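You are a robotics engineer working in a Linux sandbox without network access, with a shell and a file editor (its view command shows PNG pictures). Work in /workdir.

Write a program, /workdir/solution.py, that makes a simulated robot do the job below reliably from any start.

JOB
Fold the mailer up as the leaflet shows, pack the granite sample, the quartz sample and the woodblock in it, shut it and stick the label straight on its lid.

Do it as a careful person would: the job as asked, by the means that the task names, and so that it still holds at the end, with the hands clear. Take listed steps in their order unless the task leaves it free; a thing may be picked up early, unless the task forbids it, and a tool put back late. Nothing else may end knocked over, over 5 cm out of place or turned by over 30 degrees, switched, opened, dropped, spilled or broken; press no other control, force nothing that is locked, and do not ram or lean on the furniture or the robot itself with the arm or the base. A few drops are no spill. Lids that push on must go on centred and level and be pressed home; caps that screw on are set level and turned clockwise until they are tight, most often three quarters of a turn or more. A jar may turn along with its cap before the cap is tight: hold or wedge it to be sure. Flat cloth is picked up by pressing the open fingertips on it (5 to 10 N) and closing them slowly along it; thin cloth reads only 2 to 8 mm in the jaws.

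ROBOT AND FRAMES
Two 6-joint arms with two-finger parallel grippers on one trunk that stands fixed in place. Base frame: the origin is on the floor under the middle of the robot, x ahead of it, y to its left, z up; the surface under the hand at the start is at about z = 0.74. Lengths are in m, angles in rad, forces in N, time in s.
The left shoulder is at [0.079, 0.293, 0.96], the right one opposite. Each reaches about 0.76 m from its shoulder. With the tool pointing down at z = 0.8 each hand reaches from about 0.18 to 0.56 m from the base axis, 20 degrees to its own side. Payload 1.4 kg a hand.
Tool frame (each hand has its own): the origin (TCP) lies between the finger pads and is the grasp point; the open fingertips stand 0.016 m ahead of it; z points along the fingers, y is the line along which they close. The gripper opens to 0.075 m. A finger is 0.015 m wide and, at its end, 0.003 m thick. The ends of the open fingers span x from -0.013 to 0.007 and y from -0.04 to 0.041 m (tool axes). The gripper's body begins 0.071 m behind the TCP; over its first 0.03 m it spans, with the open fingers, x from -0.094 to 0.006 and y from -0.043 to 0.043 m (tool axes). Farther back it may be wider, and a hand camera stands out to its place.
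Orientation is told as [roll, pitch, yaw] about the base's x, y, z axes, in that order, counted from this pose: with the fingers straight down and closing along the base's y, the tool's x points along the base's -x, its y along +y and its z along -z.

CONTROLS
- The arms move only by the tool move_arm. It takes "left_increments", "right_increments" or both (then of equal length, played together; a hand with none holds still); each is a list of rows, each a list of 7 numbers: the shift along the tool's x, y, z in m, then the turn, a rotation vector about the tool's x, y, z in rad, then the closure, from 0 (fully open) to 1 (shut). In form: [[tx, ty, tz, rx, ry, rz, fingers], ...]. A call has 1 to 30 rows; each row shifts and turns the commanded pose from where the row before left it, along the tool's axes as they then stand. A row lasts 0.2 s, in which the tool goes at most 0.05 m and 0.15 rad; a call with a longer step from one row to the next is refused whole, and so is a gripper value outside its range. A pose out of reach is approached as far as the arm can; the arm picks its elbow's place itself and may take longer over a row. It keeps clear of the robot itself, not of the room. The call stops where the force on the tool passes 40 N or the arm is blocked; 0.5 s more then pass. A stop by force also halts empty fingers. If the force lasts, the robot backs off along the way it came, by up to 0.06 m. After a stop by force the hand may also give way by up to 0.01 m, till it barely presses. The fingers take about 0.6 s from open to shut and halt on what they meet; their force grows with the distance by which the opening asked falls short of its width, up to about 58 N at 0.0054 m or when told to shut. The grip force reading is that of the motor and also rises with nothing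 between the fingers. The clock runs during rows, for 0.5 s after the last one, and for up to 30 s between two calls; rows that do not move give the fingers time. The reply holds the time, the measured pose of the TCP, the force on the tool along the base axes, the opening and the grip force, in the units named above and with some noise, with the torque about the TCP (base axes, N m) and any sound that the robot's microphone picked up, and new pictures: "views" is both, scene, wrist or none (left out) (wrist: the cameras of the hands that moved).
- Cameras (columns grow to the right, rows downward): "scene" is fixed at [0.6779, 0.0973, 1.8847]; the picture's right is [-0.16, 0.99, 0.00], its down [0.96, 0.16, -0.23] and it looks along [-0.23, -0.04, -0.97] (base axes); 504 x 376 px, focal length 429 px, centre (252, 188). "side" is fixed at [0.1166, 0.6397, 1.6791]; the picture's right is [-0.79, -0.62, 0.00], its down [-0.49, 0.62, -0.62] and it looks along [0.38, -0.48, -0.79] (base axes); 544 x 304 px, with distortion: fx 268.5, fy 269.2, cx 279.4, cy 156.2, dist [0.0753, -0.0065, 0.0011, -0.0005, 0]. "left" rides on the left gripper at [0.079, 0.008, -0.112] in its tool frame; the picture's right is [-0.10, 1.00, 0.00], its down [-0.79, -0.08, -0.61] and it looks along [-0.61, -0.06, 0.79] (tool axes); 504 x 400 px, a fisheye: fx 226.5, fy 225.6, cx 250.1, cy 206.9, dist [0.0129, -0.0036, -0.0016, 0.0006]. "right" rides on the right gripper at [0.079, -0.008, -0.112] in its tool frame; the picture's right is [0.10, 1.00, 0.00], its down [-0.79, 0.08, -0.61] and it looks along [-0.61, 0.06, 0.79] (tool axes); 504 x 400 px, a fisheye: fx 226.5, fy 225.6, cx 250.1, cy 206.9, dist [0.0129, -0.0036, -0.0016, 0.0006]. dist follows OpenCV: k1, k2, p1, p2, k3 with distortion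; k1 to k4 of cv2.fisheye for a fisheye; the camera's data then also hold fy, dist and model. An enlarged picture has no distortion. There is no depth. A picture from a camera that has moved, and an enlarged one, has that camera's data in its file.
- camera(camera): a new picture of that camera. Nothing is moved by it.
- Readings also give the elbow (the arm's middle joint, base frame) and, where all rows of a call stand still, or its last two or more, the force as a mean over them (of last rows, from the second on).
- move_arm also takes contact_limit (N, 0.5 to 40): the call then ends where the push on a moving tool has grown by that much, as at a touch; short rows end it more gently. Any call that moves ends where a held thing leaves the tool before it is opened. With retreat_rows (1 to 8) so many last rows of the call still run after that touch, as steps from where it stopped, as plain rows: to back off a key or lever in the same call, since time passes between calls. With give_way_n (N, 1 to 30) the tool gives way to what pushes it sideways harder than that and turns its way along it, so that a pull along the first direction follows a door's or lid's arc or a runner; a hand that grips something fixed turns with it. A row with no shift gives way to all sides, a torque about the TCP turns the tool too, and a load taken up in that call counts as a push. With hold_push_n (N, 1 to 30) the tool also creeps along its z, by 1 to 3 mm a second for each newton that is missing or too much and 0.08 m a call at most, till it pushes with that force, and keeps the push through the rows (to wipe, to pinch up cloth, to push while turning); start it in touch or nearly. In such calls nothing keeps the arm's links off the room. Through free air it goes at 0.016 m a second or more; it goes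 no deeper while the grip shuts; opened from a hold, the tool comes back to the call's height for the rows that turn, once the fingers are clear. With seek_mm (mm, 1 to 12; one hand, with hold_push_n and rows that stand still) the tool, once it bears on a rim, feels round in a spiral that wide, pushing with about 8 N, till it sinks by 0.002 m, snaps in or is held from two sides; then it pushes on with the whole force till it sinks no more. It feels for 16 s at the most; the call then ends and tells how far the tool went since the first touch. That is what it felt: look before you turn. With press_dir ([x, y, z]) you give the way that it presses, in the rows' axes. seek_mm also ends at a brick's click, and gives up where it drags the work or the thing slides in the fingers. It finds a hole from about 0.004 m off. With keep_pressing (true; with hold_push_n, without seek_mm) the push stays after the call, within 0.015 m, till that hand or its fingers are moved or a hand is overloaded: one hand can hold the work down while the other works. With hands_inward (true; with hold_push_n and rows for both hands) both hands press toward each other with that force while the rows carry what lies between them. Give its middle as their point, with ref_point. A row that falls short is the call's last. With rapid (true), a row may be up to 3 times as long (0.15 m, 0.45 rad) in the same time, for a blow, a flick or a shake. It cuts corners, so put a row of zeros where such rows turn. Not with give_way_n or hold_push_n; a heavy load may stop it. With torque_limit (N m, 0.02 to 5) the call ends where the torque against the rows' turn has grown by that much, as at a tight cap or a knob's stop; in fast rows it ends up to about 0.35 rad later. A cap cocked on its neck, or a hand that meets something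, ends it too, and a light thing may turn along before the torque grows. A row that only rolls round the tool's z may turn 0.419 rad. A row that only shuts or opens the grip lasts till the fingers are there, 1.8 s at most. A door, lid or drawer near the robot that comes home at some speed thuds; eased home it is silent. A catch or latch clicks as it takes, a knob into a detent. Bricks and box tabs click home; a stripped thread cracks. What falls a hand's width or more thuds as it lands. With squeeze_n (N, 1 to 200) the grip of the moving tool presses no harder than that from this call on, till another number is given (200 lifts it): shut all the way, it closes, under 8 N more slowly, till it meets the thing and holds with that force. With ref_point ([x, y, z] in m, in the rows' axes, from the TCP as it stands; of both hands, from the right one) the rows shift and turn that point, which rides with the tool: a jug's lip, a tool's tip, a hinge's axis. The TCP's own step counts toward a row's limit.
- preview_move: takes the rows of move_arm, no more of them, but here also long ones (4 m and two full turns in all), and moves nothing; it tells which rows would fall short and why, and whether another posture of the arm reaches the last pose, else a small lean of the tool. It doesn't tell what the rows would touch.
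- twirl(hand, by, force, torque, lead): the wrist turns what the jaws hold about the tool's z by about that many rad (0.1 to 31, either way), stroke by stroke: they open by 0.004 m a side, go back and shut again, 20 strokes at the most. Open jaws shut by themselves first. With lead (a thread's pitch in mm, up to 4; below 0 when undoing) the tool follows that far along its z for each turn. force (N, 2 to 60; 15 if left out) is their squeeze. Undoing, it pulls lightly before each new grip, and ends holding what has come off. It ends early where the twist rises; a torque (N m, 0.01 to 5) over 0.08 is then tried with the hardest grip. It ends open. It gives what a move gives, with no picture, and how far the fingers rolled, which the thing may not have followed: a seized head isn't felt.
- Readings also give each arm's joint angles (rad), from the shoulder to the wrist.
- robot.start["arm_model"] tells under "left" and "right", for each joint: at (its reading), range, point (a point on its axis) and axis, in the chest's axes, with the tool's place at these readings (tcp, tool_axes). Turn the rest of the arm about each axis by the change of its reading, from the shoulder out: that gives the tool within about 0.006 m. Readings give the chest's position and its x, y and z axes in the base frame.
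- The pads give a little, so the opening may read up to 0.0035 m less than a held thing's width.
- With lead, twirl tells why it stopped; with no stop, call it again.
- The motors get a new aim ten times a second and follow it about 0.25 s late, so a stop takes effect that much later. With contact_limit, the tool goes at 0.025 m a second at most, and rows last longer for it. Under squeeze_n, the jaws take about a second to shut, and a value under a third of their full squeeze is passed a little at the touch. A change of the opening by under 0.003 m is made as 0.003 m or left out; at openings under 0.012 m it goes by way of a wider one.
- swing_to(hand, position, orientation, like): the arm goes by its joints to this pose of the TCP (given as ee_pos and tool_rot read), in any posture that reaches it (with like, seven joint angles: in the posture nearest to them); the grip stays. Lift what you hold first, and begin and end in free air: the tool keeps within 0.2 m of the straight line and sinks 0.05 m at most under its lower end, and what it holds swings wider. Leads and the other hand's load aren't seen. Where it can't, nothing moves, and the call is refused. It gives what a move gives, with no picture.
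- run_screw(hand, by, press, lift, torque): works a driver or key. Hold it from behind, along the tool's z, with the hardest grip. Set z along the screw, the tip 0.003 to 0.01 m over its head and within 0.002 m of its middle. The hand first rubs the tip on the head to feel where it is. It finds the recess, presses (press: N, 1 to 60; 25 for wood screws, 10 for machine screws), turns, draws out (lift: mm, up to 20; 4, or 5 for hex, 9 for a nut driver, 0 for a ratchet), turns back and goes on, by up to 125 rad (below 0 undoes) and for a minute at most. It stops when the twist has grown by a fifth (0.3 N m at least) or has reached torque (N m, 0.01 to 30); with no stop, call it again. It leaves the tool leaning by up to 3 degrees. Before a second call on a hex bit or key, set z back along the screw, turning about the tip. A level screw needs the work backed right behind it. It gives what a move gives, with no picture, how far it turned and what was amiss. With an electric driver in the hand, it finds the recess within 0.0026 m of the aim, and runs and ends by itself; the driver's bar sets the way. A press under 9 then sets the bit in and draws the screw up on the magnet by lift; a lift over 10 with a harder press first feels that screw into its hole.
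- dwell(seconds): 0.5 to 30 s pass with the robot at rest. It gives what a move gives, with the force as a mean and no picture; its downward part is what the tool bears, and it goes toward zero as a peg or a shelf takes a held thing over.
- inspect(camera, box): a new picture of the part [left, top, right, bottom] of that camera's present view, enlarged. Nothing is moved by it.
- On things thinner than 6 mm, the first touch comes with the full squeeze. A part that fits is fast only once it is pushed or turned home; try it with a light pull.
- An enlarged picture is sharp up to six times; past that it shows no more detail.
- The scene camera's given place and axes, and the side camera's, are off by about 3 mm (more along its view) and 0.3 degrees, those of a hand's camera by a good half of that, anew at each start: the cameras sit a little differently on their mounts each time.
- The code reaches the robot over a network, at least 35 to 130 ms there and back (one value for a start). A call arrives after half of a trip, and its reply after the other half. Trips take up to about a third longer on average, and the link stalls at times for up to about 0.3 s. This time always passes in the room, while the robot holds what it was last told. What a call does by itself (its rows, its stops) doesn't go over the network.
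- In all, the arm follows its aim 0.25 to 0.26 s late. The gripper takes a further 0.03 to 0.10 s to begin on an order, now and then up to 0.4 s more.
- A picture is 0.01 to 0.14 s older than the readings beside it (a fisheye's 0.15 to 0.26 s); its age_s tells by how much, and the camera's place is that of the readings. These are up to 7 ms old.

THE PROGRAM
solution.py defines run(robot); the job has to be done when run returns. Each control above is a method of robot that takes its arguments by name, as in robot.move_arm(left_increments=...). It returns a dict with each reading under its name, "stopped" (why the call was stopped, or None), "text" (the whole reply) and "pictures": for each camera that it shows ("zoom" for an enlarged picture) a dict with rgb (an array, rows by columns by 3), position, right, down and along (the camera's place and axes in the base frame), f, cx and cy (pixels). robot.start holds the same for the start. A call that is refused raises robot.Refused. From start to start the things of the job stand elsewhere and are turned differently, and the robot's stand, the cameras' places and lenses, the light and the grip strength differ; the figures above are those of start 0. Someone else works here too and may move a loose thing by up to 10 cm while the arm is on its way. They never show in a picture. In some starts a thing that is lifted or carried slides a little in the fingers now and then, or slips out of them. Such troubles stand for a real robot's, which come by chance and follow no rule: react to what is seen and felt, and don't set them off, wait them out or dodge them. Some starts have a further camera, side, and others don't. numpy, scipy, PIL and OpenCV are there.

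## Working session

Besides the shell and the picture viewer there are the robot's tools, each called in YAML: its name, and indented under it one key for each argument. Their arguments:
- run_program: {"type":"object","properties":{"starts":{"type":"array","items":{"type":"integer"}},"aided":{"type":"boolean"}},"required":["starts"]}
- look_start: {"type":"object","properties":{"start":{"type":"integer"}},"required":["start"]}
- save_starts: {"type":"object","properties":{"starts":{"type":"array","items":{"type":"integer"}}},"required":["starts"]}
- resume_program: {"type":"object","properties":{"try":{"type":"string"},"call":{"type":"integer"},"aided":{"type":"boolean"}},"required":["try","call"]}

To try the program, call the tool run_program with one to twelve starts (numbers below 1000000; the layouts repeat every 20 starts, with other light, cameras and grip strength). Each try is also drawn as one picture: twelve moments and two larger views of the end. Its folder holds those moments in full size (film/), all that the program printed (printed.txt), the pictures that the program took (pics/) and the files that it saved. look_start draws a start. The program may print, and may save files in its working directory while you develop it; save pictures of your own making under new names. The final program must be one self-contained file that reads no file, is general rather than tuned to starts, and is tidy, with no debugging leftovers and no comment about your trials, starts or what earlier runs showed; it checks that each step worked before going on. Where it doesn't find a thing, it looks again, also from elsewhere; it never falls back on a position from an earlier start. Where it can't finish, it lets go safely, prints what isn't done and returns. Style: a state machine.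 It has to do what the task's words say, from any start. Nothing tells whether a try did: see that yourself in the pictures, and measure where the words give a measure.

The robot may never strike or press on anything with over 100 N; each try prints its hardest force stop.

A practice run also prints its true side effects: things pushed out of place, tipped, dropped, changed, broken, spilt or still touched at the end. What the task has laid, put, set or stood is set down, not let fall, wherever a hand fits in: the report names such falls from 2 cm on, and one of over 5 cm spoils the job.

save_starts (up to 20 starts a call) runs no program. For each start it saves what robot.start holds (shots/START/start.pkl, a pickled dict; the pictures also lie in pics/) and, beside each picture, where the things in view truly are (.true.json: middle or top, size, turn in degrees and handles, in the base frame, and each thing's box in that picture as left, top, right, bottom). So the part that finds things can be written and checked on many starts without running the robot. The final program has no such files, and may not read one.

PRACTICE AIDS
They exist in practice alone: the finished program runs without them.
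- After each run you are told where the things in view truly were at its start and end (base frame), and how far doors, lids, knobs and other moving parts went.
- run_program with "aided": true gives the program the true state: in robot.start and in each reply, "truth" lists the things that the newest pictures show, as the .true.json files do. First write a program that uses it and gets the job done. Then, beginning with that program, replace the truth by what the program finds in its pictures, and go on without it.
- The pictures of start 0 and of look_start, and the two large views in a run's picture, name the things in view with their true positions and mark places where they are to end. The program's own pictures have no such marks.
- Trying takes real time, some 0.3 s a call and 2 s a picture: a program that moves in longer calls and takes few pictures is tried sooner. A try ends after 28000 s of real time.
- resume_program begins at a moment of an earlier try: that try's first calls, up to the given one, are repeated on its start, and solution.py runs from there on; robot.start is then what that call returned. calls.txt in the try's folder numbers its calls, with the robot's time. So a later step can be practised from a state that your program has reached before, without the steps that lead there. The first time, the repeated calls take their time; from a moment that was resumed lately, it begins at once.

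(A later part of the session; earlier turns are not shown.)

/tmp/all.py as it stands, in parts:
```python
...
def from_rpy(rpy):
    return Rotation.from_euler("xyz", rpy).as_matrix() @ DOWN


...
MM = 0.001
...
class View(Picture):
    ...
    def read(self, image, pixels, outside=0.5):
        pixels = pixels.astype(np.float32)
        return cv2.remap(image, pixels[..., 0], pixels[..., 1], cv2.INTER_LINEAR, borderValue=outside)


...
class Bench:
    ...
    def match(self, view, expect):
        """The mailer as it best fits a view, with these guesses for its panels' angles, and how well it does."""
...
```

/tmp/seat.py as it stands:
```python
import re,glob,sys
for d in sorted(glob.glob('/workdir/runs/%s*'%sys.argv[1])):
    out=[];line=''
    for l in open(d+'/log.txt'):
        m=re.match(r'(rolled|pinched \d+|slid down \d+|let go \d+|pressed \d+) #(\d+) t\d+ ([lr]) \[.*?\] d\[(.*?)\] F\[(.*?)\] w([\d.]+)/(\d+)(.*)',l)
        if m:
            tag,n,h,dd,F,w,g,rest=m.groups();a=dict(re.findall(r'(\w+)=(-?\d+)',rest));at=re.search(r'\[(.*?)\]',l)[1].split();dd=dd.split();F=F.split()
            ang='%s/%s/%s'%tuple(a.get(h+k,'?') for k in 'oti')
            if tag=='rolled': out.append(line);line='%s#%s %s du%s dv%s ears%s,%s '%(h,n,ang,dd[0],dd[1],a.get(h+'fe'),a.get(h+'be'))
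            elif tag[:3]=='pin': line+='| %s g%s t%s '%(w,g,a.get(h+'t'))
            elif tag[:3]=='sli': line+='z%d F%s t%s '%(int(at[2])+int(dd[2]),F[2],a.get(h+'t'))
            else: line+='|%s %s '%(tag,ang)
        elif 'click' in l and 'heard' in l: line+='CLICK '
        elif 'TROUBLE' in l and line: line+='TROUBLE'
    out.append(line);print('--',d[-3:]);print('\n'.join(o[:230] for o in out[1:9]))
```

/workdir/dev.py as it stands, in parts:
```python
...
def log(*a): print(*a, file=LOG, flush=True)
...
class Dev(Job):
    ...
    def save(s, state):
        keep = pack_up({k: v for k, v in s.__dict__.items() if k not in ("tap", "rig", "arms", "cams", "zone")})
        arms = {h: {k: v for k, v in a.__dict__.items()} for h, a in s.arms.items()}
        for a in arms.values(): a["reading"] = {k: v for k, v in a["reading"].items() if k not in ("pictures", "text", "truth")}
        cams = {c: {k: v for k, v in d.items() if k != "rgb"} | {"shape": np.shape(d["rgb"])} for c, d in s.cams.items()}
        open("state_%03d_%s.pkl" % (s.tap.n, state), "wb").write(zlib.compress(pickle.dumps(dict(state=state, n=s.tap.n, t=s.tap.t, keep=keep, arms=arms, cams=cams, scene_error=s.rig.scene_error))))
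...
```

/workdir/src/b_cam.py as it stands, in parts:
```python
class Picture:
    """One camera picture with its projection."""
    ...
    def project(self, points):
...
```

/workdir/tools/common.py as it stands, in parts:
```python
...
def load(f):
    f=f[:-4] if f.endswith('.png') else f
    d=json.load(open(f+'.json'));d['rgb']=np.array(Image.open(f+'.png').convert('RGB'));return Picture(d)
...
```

```bash
cd /workdir && cat src/b_cam.py | sed -n 1,55p; cat > /tmp/body.py <<'E'
exec(open('/workdir/tools/common.py').read())
import pickle
st=pickle.load(open('/workdir/shots/0/start.pkl','rb'))
pic=Picture(st['pictures']['right']); p=np.array(st['right_ee_pos']); R=from_rpy(st['right_tool_rot'])
S=3
im=Image.fromarray(pic.rgb); im=im.point(lambda v:min(255,int(255*(v/255)**0.55))).resize((504*S,400*S),Image.BICUBIC); d=ImageDraw.Draw(im)
for x,col in ((6,(255,0,0)),(-4,(255,255,0)),(-14,(0,255,0)),(-24,(0,255,255)),(-44,(255,0,255))):
    pts=np.array([p+R@np.array([x,y,-71])*MM for y in np.linspace(-43,43,15)])
    for u,v in (pic.project(pts)+0.5)*S: d.ellipse([u-2,v-2,u+2,v+2],fill=col)
for z in (16,0,-20,-40,-60,-71):
  for y in (-37.5,37.5):
    u,v=(pic.project(p+R@np.array([6,y,z])*MM)+0.5)*S; d.ellipse([u-3,v-3,u+3,v+3],outline=(255,0,0))
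im.crop((150,500,1350,1200)).save('/workdir/view/a.png')
E
python3 /tmp/body.py
```

```text
class Picture:
    """One camera picture with its projection."""

    def __init__(self, data):
        self.rgb = np.asarray(data["rgb"])
        self.position = np.array(data["position"], float)
        self.axes = np.array([data["right"], data["down"], data["along"]], float)
        self.f = np.array([data["f"], data.get("fy", data["f"])], float)
        self.centre = np.array([data["cx"], data["cy"]], float) - 0.5
        self.dist = np.array(data.get("dist", [0] * 5), float)
        self.model = data.get("model", "pinhole")

    def project(self, points):
        c = (np.asarray(points, float) - self.position) @ self.axes.T
        x, y, z = c[..., 0], c[..., 1], c[..., 2]
        k = self.dist
        if self.model == "fisheye":
            r = np.maximum(np.hypot(x, y), 1e-9)
            t = np.arctan2(r, z)
            t2 = t * t
            s = t * (1 + t2 * (k[0] + t2 * (k[1] + t2 * (k[2] + t2 * k[3])))) / r
            x, y = x * s, y * s
        else:
            z = np.maximum(z, 1e-3)
            x, y = x / z, y / z
            r2 = np.minimum(x * x + y * y, 4.0)
            s = 1 + r2 * (k[0] + r2 * (k[1] + r2 * k[4]))
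            x, y = (x * s + 2 * k[2] * x * y + k[3] * (r2 + 2 * x * x),
                    y * s + 2 * k[3] * x * y + k[2] * (r2 + 2 * y * y))
        return np.stack([x, y], -1) * self.f + self.centre

    def rays(self, pixels):
        n = (np.asarray(pixels, float).reshape(-1, 2) - self.centre) / self.f
        k = self.dist
        if self.model == "fisheye":
            d = np.maximum(np.hypot(n[:, 0], n[:, 1]), 1e-9)
            t = d.copy()
            for _ in range(8):
                t2 = t * t
                t = d / (1 + t2 * (k[0] + t2 * (k[1] + t2 * (k[2] + t2 * k[3]))))
            c = np.c_[n * (np.sin(t) / d)[:, None], np.cos(t)]
        else:
            n = cv2.undistortPoints(n[:, None], np.eye(3), k)[:, 0]
            c = np.c_[n, np.ones(len(n))]
        return c @ self.axes

    def on_level(self, pixels, z):
        r = self.rays(pixels)
        return self.position + r * ((z - self.position[2]) / r[:, 2])[:, None]

    def sample(self, points, image=None):
        uv = self.project(points).astype(np.float32)
        return cv2.remap(self.rgb if image is None else image, uv[..., 0], uv[..., 1], cv2.INTER_LINEAR)
```

View /workdir/view/a.png

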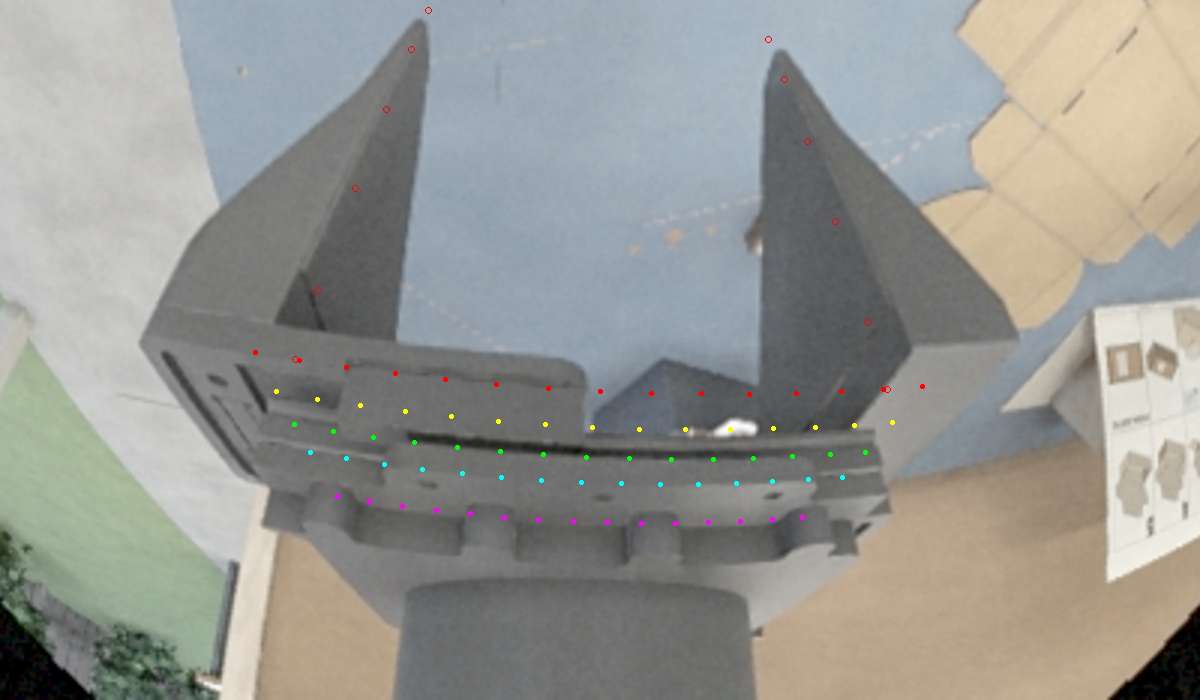

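```bash
cd /workdir && cat > /tmp/roll2.py <<'E'
import re,glob,sys
for d in sorted(glob.glob('/workdir/runs/%s*'%sys.argv[1])):
    line='';seen=set()
    for l in open(d+'/log.txt'):
        m=re.match(r'(stood|creasing|creased|rolling|rolled|failed) #(\d+) t\d+ ([lr]) \[(.*?)\] d\[(.*?)\] F\[(.*?)\] w([\d.]+)/(\d+)(.*)',l)
        if m:
            tag,n,h,at,dd,F,w,g,rest=m.groups();a=dict(re.findall(r'(\w+)=(-?\d+)',rest));dd=dd.split();F=F.split();at=at.split()
            pe=re.search(r'pose err \[(.*?)\]',rest);pe=pe[1].split() if pe else '???'
            if h in seen or (tag=='failed' and not line): continue
            ang='%s/%s/%s'%tuple(a.get(h+k,'?') for k in 'oti')
            if tag!='creased': line+=' | %s @%d,%d F%s,%s e%s,%s'%(ang,int(at[0])+int(dd[0]),int(at[2])+int(dd[2]),F[0],F[2],a.get(h+'fe'),a.get(h+'be'))
            if tag=='stood': line+=' E%s,%s'%(pe[0],pe[2])
            if tag in('rolled','failed'): print(d[-3:],h,line);line='';seen.add(h)
E
python3 /tmp/roll2.py 064 | cut -c1-220; python3 /tmp/seat.py 064 | cut -c1-170 | grep -v "^[lr]#[0-9]* [0-9]\{1,2\}/.* 2\.[0-9] g" | head -70
```

```text
120 l  | 84/21/4 @93,119 F-1,0 eNone,None E-5.1,-0.6 | 73/93/11 @90,71 F0,-8 e87,88 | 76/94/9 @85,69 F-2,-4 e94,89 | 90/90/14 @70,62 F-1,-31 e120,90 | 90/89/16 @86,62 F-3,-24 e119,90
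122 l  | 86/22/4 @91,116 F-1,1 eNone,None E-2.9,-1.9 | 74/92/12 @86,72 F0,-8 e87,88 | 75/93/12 @84,70 F-2,-7 e89,89 | 87/94/7 @83,68 F0,-2 e89,89
123 l  | 84/37/5 @80,114 F0,0 e88,None E-2.2,1.2 | 72/76/26 @79,73 F1,-10 e86,89 | 76/75/30 @74,69 F-1,-5 e95,89 | 87/33/95 @74,54 F0,-2 e89,89
124 l  | 82/40/3 @81,112 F-1,0 eNone,None E-1.9,-0.8 | 72/89/15 @81,73 F1,-8 e91,88 | 73/94/12 @79,70 F-2,-6 e94,89 | 91/-1/122 @73,57 F-3,-29 e112,110 | 89/56/107 @92,32 F0,-1 e89,90
126 l  | 86/23/4 @89,116 F0,0 eNone,None E-4.6,-0.1 | 73/94/11 @86,69 F1,-8 e87,89 | 74/94/10 @85,67 F-3,-4 e91,89 | 84/91/12 @83,66 F0,-3 e89,89
127 l  | 84/34/3 @81,114 F-1,0 eNone,None E-3.2,-1. | 78/92/9 @90,69 F1,-6 e88,89 | 86/91/7 @81,67 F-2,-1 e89,89 | 89/94/68 @78,18 F3,0 e89,90 | 89/85/81 @93,25 F0,2 e89,90
127 r  | 87/14/4 @96,118 F-2,-1 eNone,None E1.9,-1.8 | 75/94/11 @87,69 F1,-7 e88,88 | 75/94/10 @86,68 F-2,-5 e88,88 | 89/98/63 @78,15 F2,-2 e90,90 | 89/88/77 @94,17 F0,3 e90,90
128 l  | 79/44/5 @81,112 F-2,0 eNone,None E-3.1,-0.3 | 65/94/13 @81,73 F1,-9 e88,89 | 65/95/13 @80,72 F-2,-9 e91,89 | 65/66/49 @91,72 F0,-2 e87,89
128 r  | 80/43/3 @82,113 F-2,1 e89,None E4.8,-2.2 | 65/96/12 @80,74 F1,-9 e88,87 | 65/96/12 @80,73 F-2,-7 e88,89 | 68/74/39 @81,67 F-3,-29 e100,103 | 68/76/37 @94,68 F-4,-22 e100,103
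129 l  | 86/18/4 @92,117 F0,0 eNone,None E-3.6,0.5 | 76/91/12 @88,69 F1,-8 e87,89 | 84/93/7 @78,66 F-2,-2 e89,89 | 89/96/65 @78,19 F2,-6 e89,90 | 89/80/85 @95,24 F2,2 e89,90
129 r  | 84/41/3 @80,112 F-2,1 e89,None E-0.5,-1.5 | 68/94/12 @81,74 F1,-9 e88,88 | 68/94/12 @82,72 F-2,-7 e88,88 | 66/68/47 @92,71 F0,-1 e88,88
132 l  | 86/16/4 @95,118 F-1,0 eNone,None E-3.4,0.3 | 84/84/12 @85,69 F0,-5 e88,89 | 88/86/8 @79,67 F-2,-3 e96,89 | 89/92/72 @79,17 F1,-1 e90,90 | 89/87/79 @93,21 F2,3 e89,90
132 r  | 80/37/3 @82,116 F0,0 eNone,None E4.2,-1.7 | 62/97/11 @87,71 F-1,-8 e87,88 | 62/98/11 @85,70 F-2,-7 e87,88 | 65/72/42 @88,64 F-7,-32 e98,99 | 65/74/40 @97,66 F-5,-24 e102,103
133 l  | 81/40/4 @80,113 F0,-1 eNone,None E-3.6,-0. | 70/94/12 @87,70 F1,-11 e87,88 | 71/94/12 @85,69 F-2,-7 e91,88 | 88/46/82 @73,58 F0,-2 e89,89
139 l  | 86/23/4 @88,114 F0,0 eNone,None E-4.,-0. | 77/91/13 @86,70 F0,-11 e90,89 | 81/92/10 @78,67 F0,-5 e99,89 | 89/92/72 @78,20 F2,-2 e89,90 | 89/88/77 @92,21 F1,0 e89,90
139 r  | 83/42/3 @78,112 F-1,0 e89,None E1.2,-0.6 | 61/98/10 @84,73 F-1,-9 e87,87 | 61/98/10 @84,72 F-3,-6 e88,88 | 64/63/53 @81,69 F-5,-27 e98,98 | 64/66/49 @95,66 F-6,-20 e100,100
-- 120
l#211 90/89/16 du-12 dv14 ears119,90 | 13.2 g14 t86 z53 F-21 t90 | 14.2 g8 t90 z50 F-15 t90 | 14.6 g11 t89 z47 F-19 t89 | 15.1 g14 t89 z44 F-23 t88 | 15.4 g15 t88 z43 F-2
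l#268 55/68/49 du-23 dv24 ears97,88 | 14.4 g8 t61 TROUBLE
l#305 -13/161/-7 du15 dv-3 ears80,83 | 27.1 g11 t148 z23 F-21 t146 | 14.4 g6 t123 z27 F-13 t114 | 2.6 g14 t110 |let go 3 ?/?/35 
l#334 27/119/62 du36 dv-3 ears96,110 | 19.7 g14 t122 z10 F-18 t136 | 0.0 g34 t113 |let go 12 ?/?/45 
l#353 -15/161/-10 du10 dv-8 ears77,99 | 25.9 g18 t159 z23 F-23 t160 | 28.6 g7 t139 z23 F-18 t139 | 23.0 g10 t129 z23 F-24 t118 | 2.6 g13 t113 |let go 9 ?/?/26 
l#390 91/0/118 du-12 dv14 ears95,112 | 17.8 g11 t23 TROUBLE
-- 122
-- 123

-- 124
l#245 89/56/107 du-6 dv9 ears89,90 | 8.6 g32 t61 z26 F-25 t61 | 8.8 g12 t62 z10 F-15 t66 | 8.8 g20 t68 z21 F-24 t68 | 8.8 g17 t67 TROUBLETROUBLE
l#389 61/33/24 du17 dv2 ears75,87 | 22.6 g14 t31 z39 F-26 t36 | 36.4 g8 t42 z19 F-18 t59 | 36.1 g10 t35 z25 F-20 t50 | 36.7 g9 t39 z23 F-18 t52 | 36.7 g12 t33 z21 F-23 t5
-- 126
-- 127
l#296 89/85/81 du-5 dv3 ears89,90 | 8.6 g36 t70 z21 F-24 t70 | 8.8 g32 t76 z23 F-23 t77 CLICK 
r#340 89/88/77 du-4 dv-2 ears90,90 | 8.8 g20 t69 CLICK z17 F-25 t80 TROUBLETROUBLETROUBLETROUBLE
-- 128
l#228 -14/156/? du11 dv-1 ears81,85 | 21.7 g10 t142 z23 F-21 t110 | 2.6 g12 t113 |let go 2 ?/?/32 
l#249 89/89/75 du-7 dv1 ears89,89 | 15.4 g14 t74 z17 F-23 t74 | 13.9 g7 t72 z13 F-14 t71 | 12.8 g11 t70 z7 F-24 t69 CLICK 
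r#293 68/76/37 du-4 dv3 ears100,103 | 0.0 g4 t73 |let go 51 49/65/28 
r#308 89/72/101 du-1 dv0 ears90,90 | 8.7 g22 t70 CLICK z17 F-26 t81 TROUBLETROUBLETROUBLETROUBLE
-- 129
l#255 89/80/85 du-3 dv3 ears89,90 | 9.2 g11 t69 CLICK z15 F-16 t85 TROUBLE
r#311 60/66/51 du-21 dv11 ears93,93 | 0.0 g4 t67 |let go 52 52/65/41 
r#324 89/82/86 du-20 dv7 ears90,90 | 14.3 g13 t74 TROUBLE
r#353 18/156/-33 du7 dv-1 ears80,84 | 31.9 g8 t132 z38 F-19 t131 | 30.8 g10 t134 z35 F-24 t135 | 31.3 g13 t144 z30 F-27 t146 TROUBLE
r#447 75/57/-22 du10 dv-3 ears88,88 | 8.1 g35 t57 z54 F-29 t58 TROUBLE
-- 130

-- 132
l#204 89/87/79 du-5 dv1 ears89,90 | 8.7 g33 t79 CLICK z14 F-20 t80 
r#240 65/74/40 du-1 dv-2 ears102,103 TROUBLE
r#286 75/20/13 du12 dv-1 ears88,88 | 16.0 g15 t14 z51 F-29 t13 | 15.2 g12 t12 z50 F-28 t12 | 15.2 g11 t12 z52 F-28 t12 | 15.2 g11 t11 z51 F-28 t11 | 14.8 g15 t11 z50 F-31
r#336 57/55/24 du19 dv-10 ears86,87 | 41.4 g17 t55 z9 F-29 t58 | 44.8 g14 t54 z2 F-31 t64 | 47.5 g14 t52 z3 F-31 t62 | 47.1 g14 t54 z3 F-31 t61 | 47.5 g13 t51 z3 F-30 t62
r#394 73/26/17 du15 dv7 ears87,88 | 14.8 g11 t22 z37 F-13 t62 | 11.4 g12 t54 TROUBLE
r#431 3/82/30 du26 dv6 ears37,84 | 3.4 g10 t73 |let go 90 7/41/22 
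r#452 5/39/21 du1 dv0 ears51,84 | 9.9 g9 t39 z22 F-18 t39 | 3.0 g12 t39 |let go 96 12/?/21 
-- 133
l#383 49/41/43 du25 dv2 ears76,86 | 36.7 g14 t34 z25 F-20 t48 | 38.6 g10 t32 z21 F-12 t47 | 38.1 g10 t33 z22 F-14 t45 | 38.6 g9 t33 z21 F-14 t46 | 38.6 g15 t34 z19 F-19 t
-- 139
l#273 89/88/77 du-6 dv6 ears89,90 | 9.1 g19 t70 CLICK z18 F-24 t80 
r#311 64/66/49 du-3 dv0 ears100,100 | 0.0 g4 t70 |let go 50 49/64/28 
r#328 89/84/83 du-4 dv0 ears90,90 | 9.1 g14 t69 CLICK z9 F-22 t82 TROUBLETROUBLETROUBLETROUBLE
```

```bash
cd /workdir; grep -n "def tool" -A12 src/a_kin.py; for r in 063_start106 063_start110 063_start103 064_start133 064_start124 064_start128 064_start139; do echo $r; grep -B1 -A1 -E "^stood again" runs/$r/log.txt | head -7 | sed -E 's/(fron|back|lid|tuck|[lr]w)=[0-9-]+ ?//g; s/ t[0-9]+ / /; s/(w[0-9.]+\/[0-9]+) [lr] \[[^|]*\|/\1 |/; s/pose err//; s/tilt.*//' | cut -c1-170; done
```

```text
55:def tool(heading, tilt=0.0, lean=0.0):
56-    """The tool pointing down with its bulk toward `heading`, tilted back from it and leaning to its right (degrees)."""
57-    return rot(EZ, math.radians(heading)) @ rot(EY, -math.radians(tilt)) @ rot(EX, math.radians(lean)) @ DOWN
58-
59-
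60-def cos_sin(degrees):
61-    return math.cos(math.radians(degrees)), math.sin(math.radians(degrees))
62-
63-
64-def wrap(angle):
65-    return (angle + math.pi) % (2 * math.pi) - math.pi
66-
67-
063_start106
let go 89 #350 l [ 98 -20  88] d[-2 -2  3] F[0 0 0] w29.9/0 | lfe=89 lo=89 lt=66 li=72 rfe=83 rbe=89 ro=37 rt=33 ri=2 |  [-3.6  2.7  0.9] -0.8 
stood again #352 l [103 -12  59] d[-15   3   8] F[ 0  2 -3] w36.0/0 | lfe=97 lbe=88 lo=61 lt=48 li=70 rfe=83 rbe=89 ro=37 rt=33 ri=2 |  [-3.6  1.7  0.9] -0.8 
rolling #354 l [ 77 -12  55] d[ 17 -10  -8] F[0 0 0] w46.7/0 | lfe=83 lbe=87 lo=32 lt=43 li=73 rfe=83 rbe=89 ro=37 rt=33 ri=2 |  [-3.6  1.7  0.9] -0.8 
--
let go 15 #385 l [ 98 -20  88] d[-3 -1  5] F[0 0 1] w29.6/0 | lfe=83 lbe=87 li=64 rfe=82 rbe=89 ro=36 rt=33 ri=2 |  [-3.6  1.7  0.9] -0.8 
stood again #388 l [103 -12  59] d[-9  2  3] F[0 1 0] w35.7/0 | lfe=83 lbe=85 li=67 rfe=82 rbe=89 ro=36 rt=33 ri=2 |  [-3.6  1.7  0.9] -0.8 
rolling #390 l [ 77 -12  55] d[ 18 -17 -13] F[-1  1  1] w46.6/0 | lfe=83 lbe=85 lo=6 lt=38 li=65 rfe=82 rbe=89 ro=36 rt=33 ri=2 |  [-3.6  1.7  0.9] -0.8 
063_start110
let go 88 #331 l [ 95 -20  88] d[ 2 -1  1] F[0 1 0] w30.2/0 | lfe=89 lo=89 lt=65 li=72 rfe=82 rbe=87 ro=37 rt=31 |  [-7.5  2.5  0.9] -0.5 
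stood again #334 l [103 -12  59] d[-4 -2 -2] F[-1  1  0] w36.5/1 | lfe=89 lbe=90 lo=88 lt=64 li=68 rfe=82 rbe=88 ro=37 rt=31 |  [-7.5  2.5 -0.1] -0.5 
rolling #336 l [ 77 -12  55] d[ 4 -4 -5] F[ 2  0 -2] w46.7/1 | lfe=89 lbe=90 lo=88 lt=65 li=91 rfe=82 rbe=88 ro=37 rt=31 |  [-7.5  2.5  0.9] -0.5 
--
let go 88 #367 l [ 96 -20  88] d[-2  2  2] F[0 0 1] w30.0/0 | lfe=89 lo=89 lt=65 li=73 rfe=82 rbe=87 ro=37 rt=31 |  [-6.5  2.6 -0.1] -0.5 
stood again #369 l [103 -12  59] d[-3 -3 -1] F[-1  2  1] w36.2/0 | lfe=89 lbe=90 lo=88 lt=64 li=70 rfe=82 rbe=88 ro=37 rt=31 |  [-7.5  2.5 -0.1] -0.5 
rolling #371 l [ 77 -12  55] d[ 4 -5 -4] F[ 1  0 -2] w49.4/0 | lfe=89 lbe=90 lo=88 lt=65 li=87 rfe=82 rbe=88 ro=37 rt=31 |  [-7.5  2.5  0.9] -0.5 
063_start103
let go 53 #242 l [ 96 -20  88] d[1 0 2] F[0 0 0] w29.9/0 | lfe=83 lo=51 lt=48 li=67 rfe=82 rbe=89 ro=38 rt=30 ri=1 |  [-2.8  2.7  0.5] -0.5 
stood again #244 l [103 -12  59] d[-2 -2  2] F[ 0  1 -1] w36.4/1 | lfe=89 lbe=90 lo=89 lt=43 li=71 rfe=82 rbe=90 ro=38 rt=30 ri=1 |  [-3.7  3.7 -0.5] -1.5 
rolling #246 l [ 77 -12  55] d[-6 -2  0] F[ 3  0 -2] w46.6/1 | lfe=88 lbe=89 lo=82 lt=40 li=87 rfe=82 rbe=89 ro=38 rt=30 ri=1 |  [-2.7  3.7  0.5] -0.5 
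--
let go 52 #277 l [ 97 -20  88] d[ 0 -1  2] F[0 0 1] w29.9/0 | lfe=83 lo=51 lt=48 li=67 rfe=82 rbe=89 ro=38 rt=30 ri=1 |  [-2.7  3.7 -0.5] -0.5 
stood again #279 l [103 -12  59] d[-1 -1  2] F[-2  0  0] w36.7/1 | lfe=89 lbe=90 lo=89 lt=43 li=68 rfe=81 rbe=90 ro=38 rt=30 ri=1 |  [-3.7  4.7  0.5] -1.5 
rolling #281 l [ 77 -12  55] d[-5 -1  1] F[ 3  0 -2] w46.9/2 | lfe=88 lbe=89 lo=82 lt=39 li=88 rfe=81 rbe=90 ro=38 rt=30 ri=1 |  [-3.7  3.7  0.5] -1.5 
064_start133
  look #278 left n=131 back 91/88 lo 89/? li 0/57 rbe 86/89 ro 42/32  [-20.9   2.6  -0.3] -1.3 
stood again #280 l [103 -12  58] d[-4  8  7] F[-2  1 -2] w35.8/0 | lfe=86 lbe=85 lo=47 lt=55 li=65 rfe=83 rbe=89 ro=32 rt=31 ri=1 |  [-21.8   2.5  -0.3] -1.3 
rolling #282 l [ 86 -12  14] d[23 18 14] F[  0   3 -10] w27.4/17 | lfe=65 lbe=83 lo=-0 lt=46 li=92 rfe=83 rbe=85 ro=32 rt=31 ri=1 |  [-14.4  -1.8  -0.3] 2.7 
--
let go 97 #292 l [ 92 -20  88] d[-4 -5  1] F[0 0 0] w29.7/0 | lfe=82 lbe=83 li=57 rfe=83 rbe=84 ro=32 rt=31 |  [-13.4  -1.7  -0.3] 2.7 
stood again #299 l [103 -12  58] d[-10   2  -1] F[1 1 0] w35.6/0 | lfe=85 lbe=83 lo=12 li=56 rfe=83 rbe=84 ro=32 rt=31 |  [-13.4  -1.7  -0.3] 2.7 
rolling #301 l [ 86 -12  14] d[ 9 -4 -2] F[-1  0 -1] w25.5/0 | lfe=79 lbe=83 lo=11 lt=31 li=56 rfe=83 rbe=84 ro=32 rt=31 |  [-13.4  -1.7  -0.3] 2.7 
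064_start124
let go 15 #382 l [ 96 -20  88] d[-2 -2  3] F[-1  0  1] w30.3/0 | lfe=82 lbe=86 li=66 rfe=80 rbe=86 ro=37 rt=27 |  [-5.8  1.1  2. ] 1.0 
stood again #385 l [103 -12  58] d[-2  0  0] F[-2  1 -1] w33.9/1 | lfe=89 lbe=89 lo=88 lt=-0 li=34 rfe=80 rbe=86 ro=37 rt=27 |  [-6.8  1.   2. ] 1.0 
rolling #387 l [ 86 -12  14] d[20  4 29] F[ -2   9 -29] w28.6/29 | lfe=74 lbe=86 lo=56 lt=40 li=23 rfe=80 rbe=86 ro=37 rt=27 |  [-8.6 -2.1  2. ] 2.0 
--
let go 47 #434 l [125 -20  88] d[-1  0  3] F[0 1 0] w29.9/0 | lfe=66 lo=44 lt=21 li=43 rfe=80 rbe=88 ro=37 rt=27 |  [-12.7  -0.4   2. ] 1.0 
stood again #438 l [103 -12  58] d[-3  0  0] F[-1  2 -1] w34.1/1 | lfe=86 lbe=89 lo=82 lt=7 li=35 rfe=80 rbe=88 ro=37 rt=27 |  [-12.7  -0.4   2. ] 1.0 
   TEXT #439 stopped in row 12 (left hand): the held thing left the tool; the commanded pose is now the measured one
064_start128
  look #222 left n=127 back 88/88 lo 89/? li 0/35 ro 42/36 rt 28/31  [-3.8  3.3 -1. ] -0.4 
stood again #224 l [103 -12  58] d[2 6 7] F[-3  1 -4] w36.5/1 | lfe=107 lbe=109 lo=41 lt=82 li=40 rfe=83 rbe=88 ro=36 rt=31 ri=1 |  [-8.9 -1.6 -1. ] 0.6 
rolling #226 l [ 86 -12  14] d[10 -3 10] F[  3   4 -12] w32.5/37 | lfe=83 lbe=85 lo=-7 lt=139 li=16 rfe=84 rbe=89 ro=36 rt=31 ri=1 |  [-7.9 -1.6 -4. ] 0.6 
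--
let go 2 #242 l [ 96 -20  88] d[-2  2  1] F[0 0 1] w29.6/0 | lfe=86 lbe=85 li=32 rfe=82 rbe=87 ro=36 rt=31 ri=1 |  [-4.9 -1.7 -1. ] 0.6 
stood again #245 l [103 -12  58] d[-3  2  1] F[-1  0 -1] w36.5/0 | lfe=89 lbe=89 lo=89 lt=84 li=30 rfe=82 rbe=87 ro=36 rt=31 ri=1 |  [-6.  -3.6 -1. ] 1.6 
rolling #247 l [ 86 -12  14] d[-10   2   5] F[ 3  1 -2] w26.4/2 | lfe=89 lbe=90 lo=89 lt=98 li=63 rfe=80 rbe=86 ro=35 rt=31 ri=1 |  [-4.  -4.7 -1. ] 2.6 
064_start139
let go 50 #317 r [ 89 -20  88] d[0 1 2] F[0 0 0] w30.0/0 | lfe=90 lo=90 lt=80 li=99 rfe=86 rbe=86 ro=49 rt=64 ri=28 |  [ 1.3  2.9 -0.6] -0.2 
stood again #320 r [103 -12  58] d[-1  0  1] F[-3  1  0] w36.5/1 | lfe=90 lo=90 lt=80 li=99 rfe=90 rbe=90 ro=90 rt=81 ri=33 |  [ 1.3  2.9 -0.6] -0.2 
   TEXT #321 stopped in row 14 (right hand): the held thing left the tool; the commanded pose is now the measured one
```

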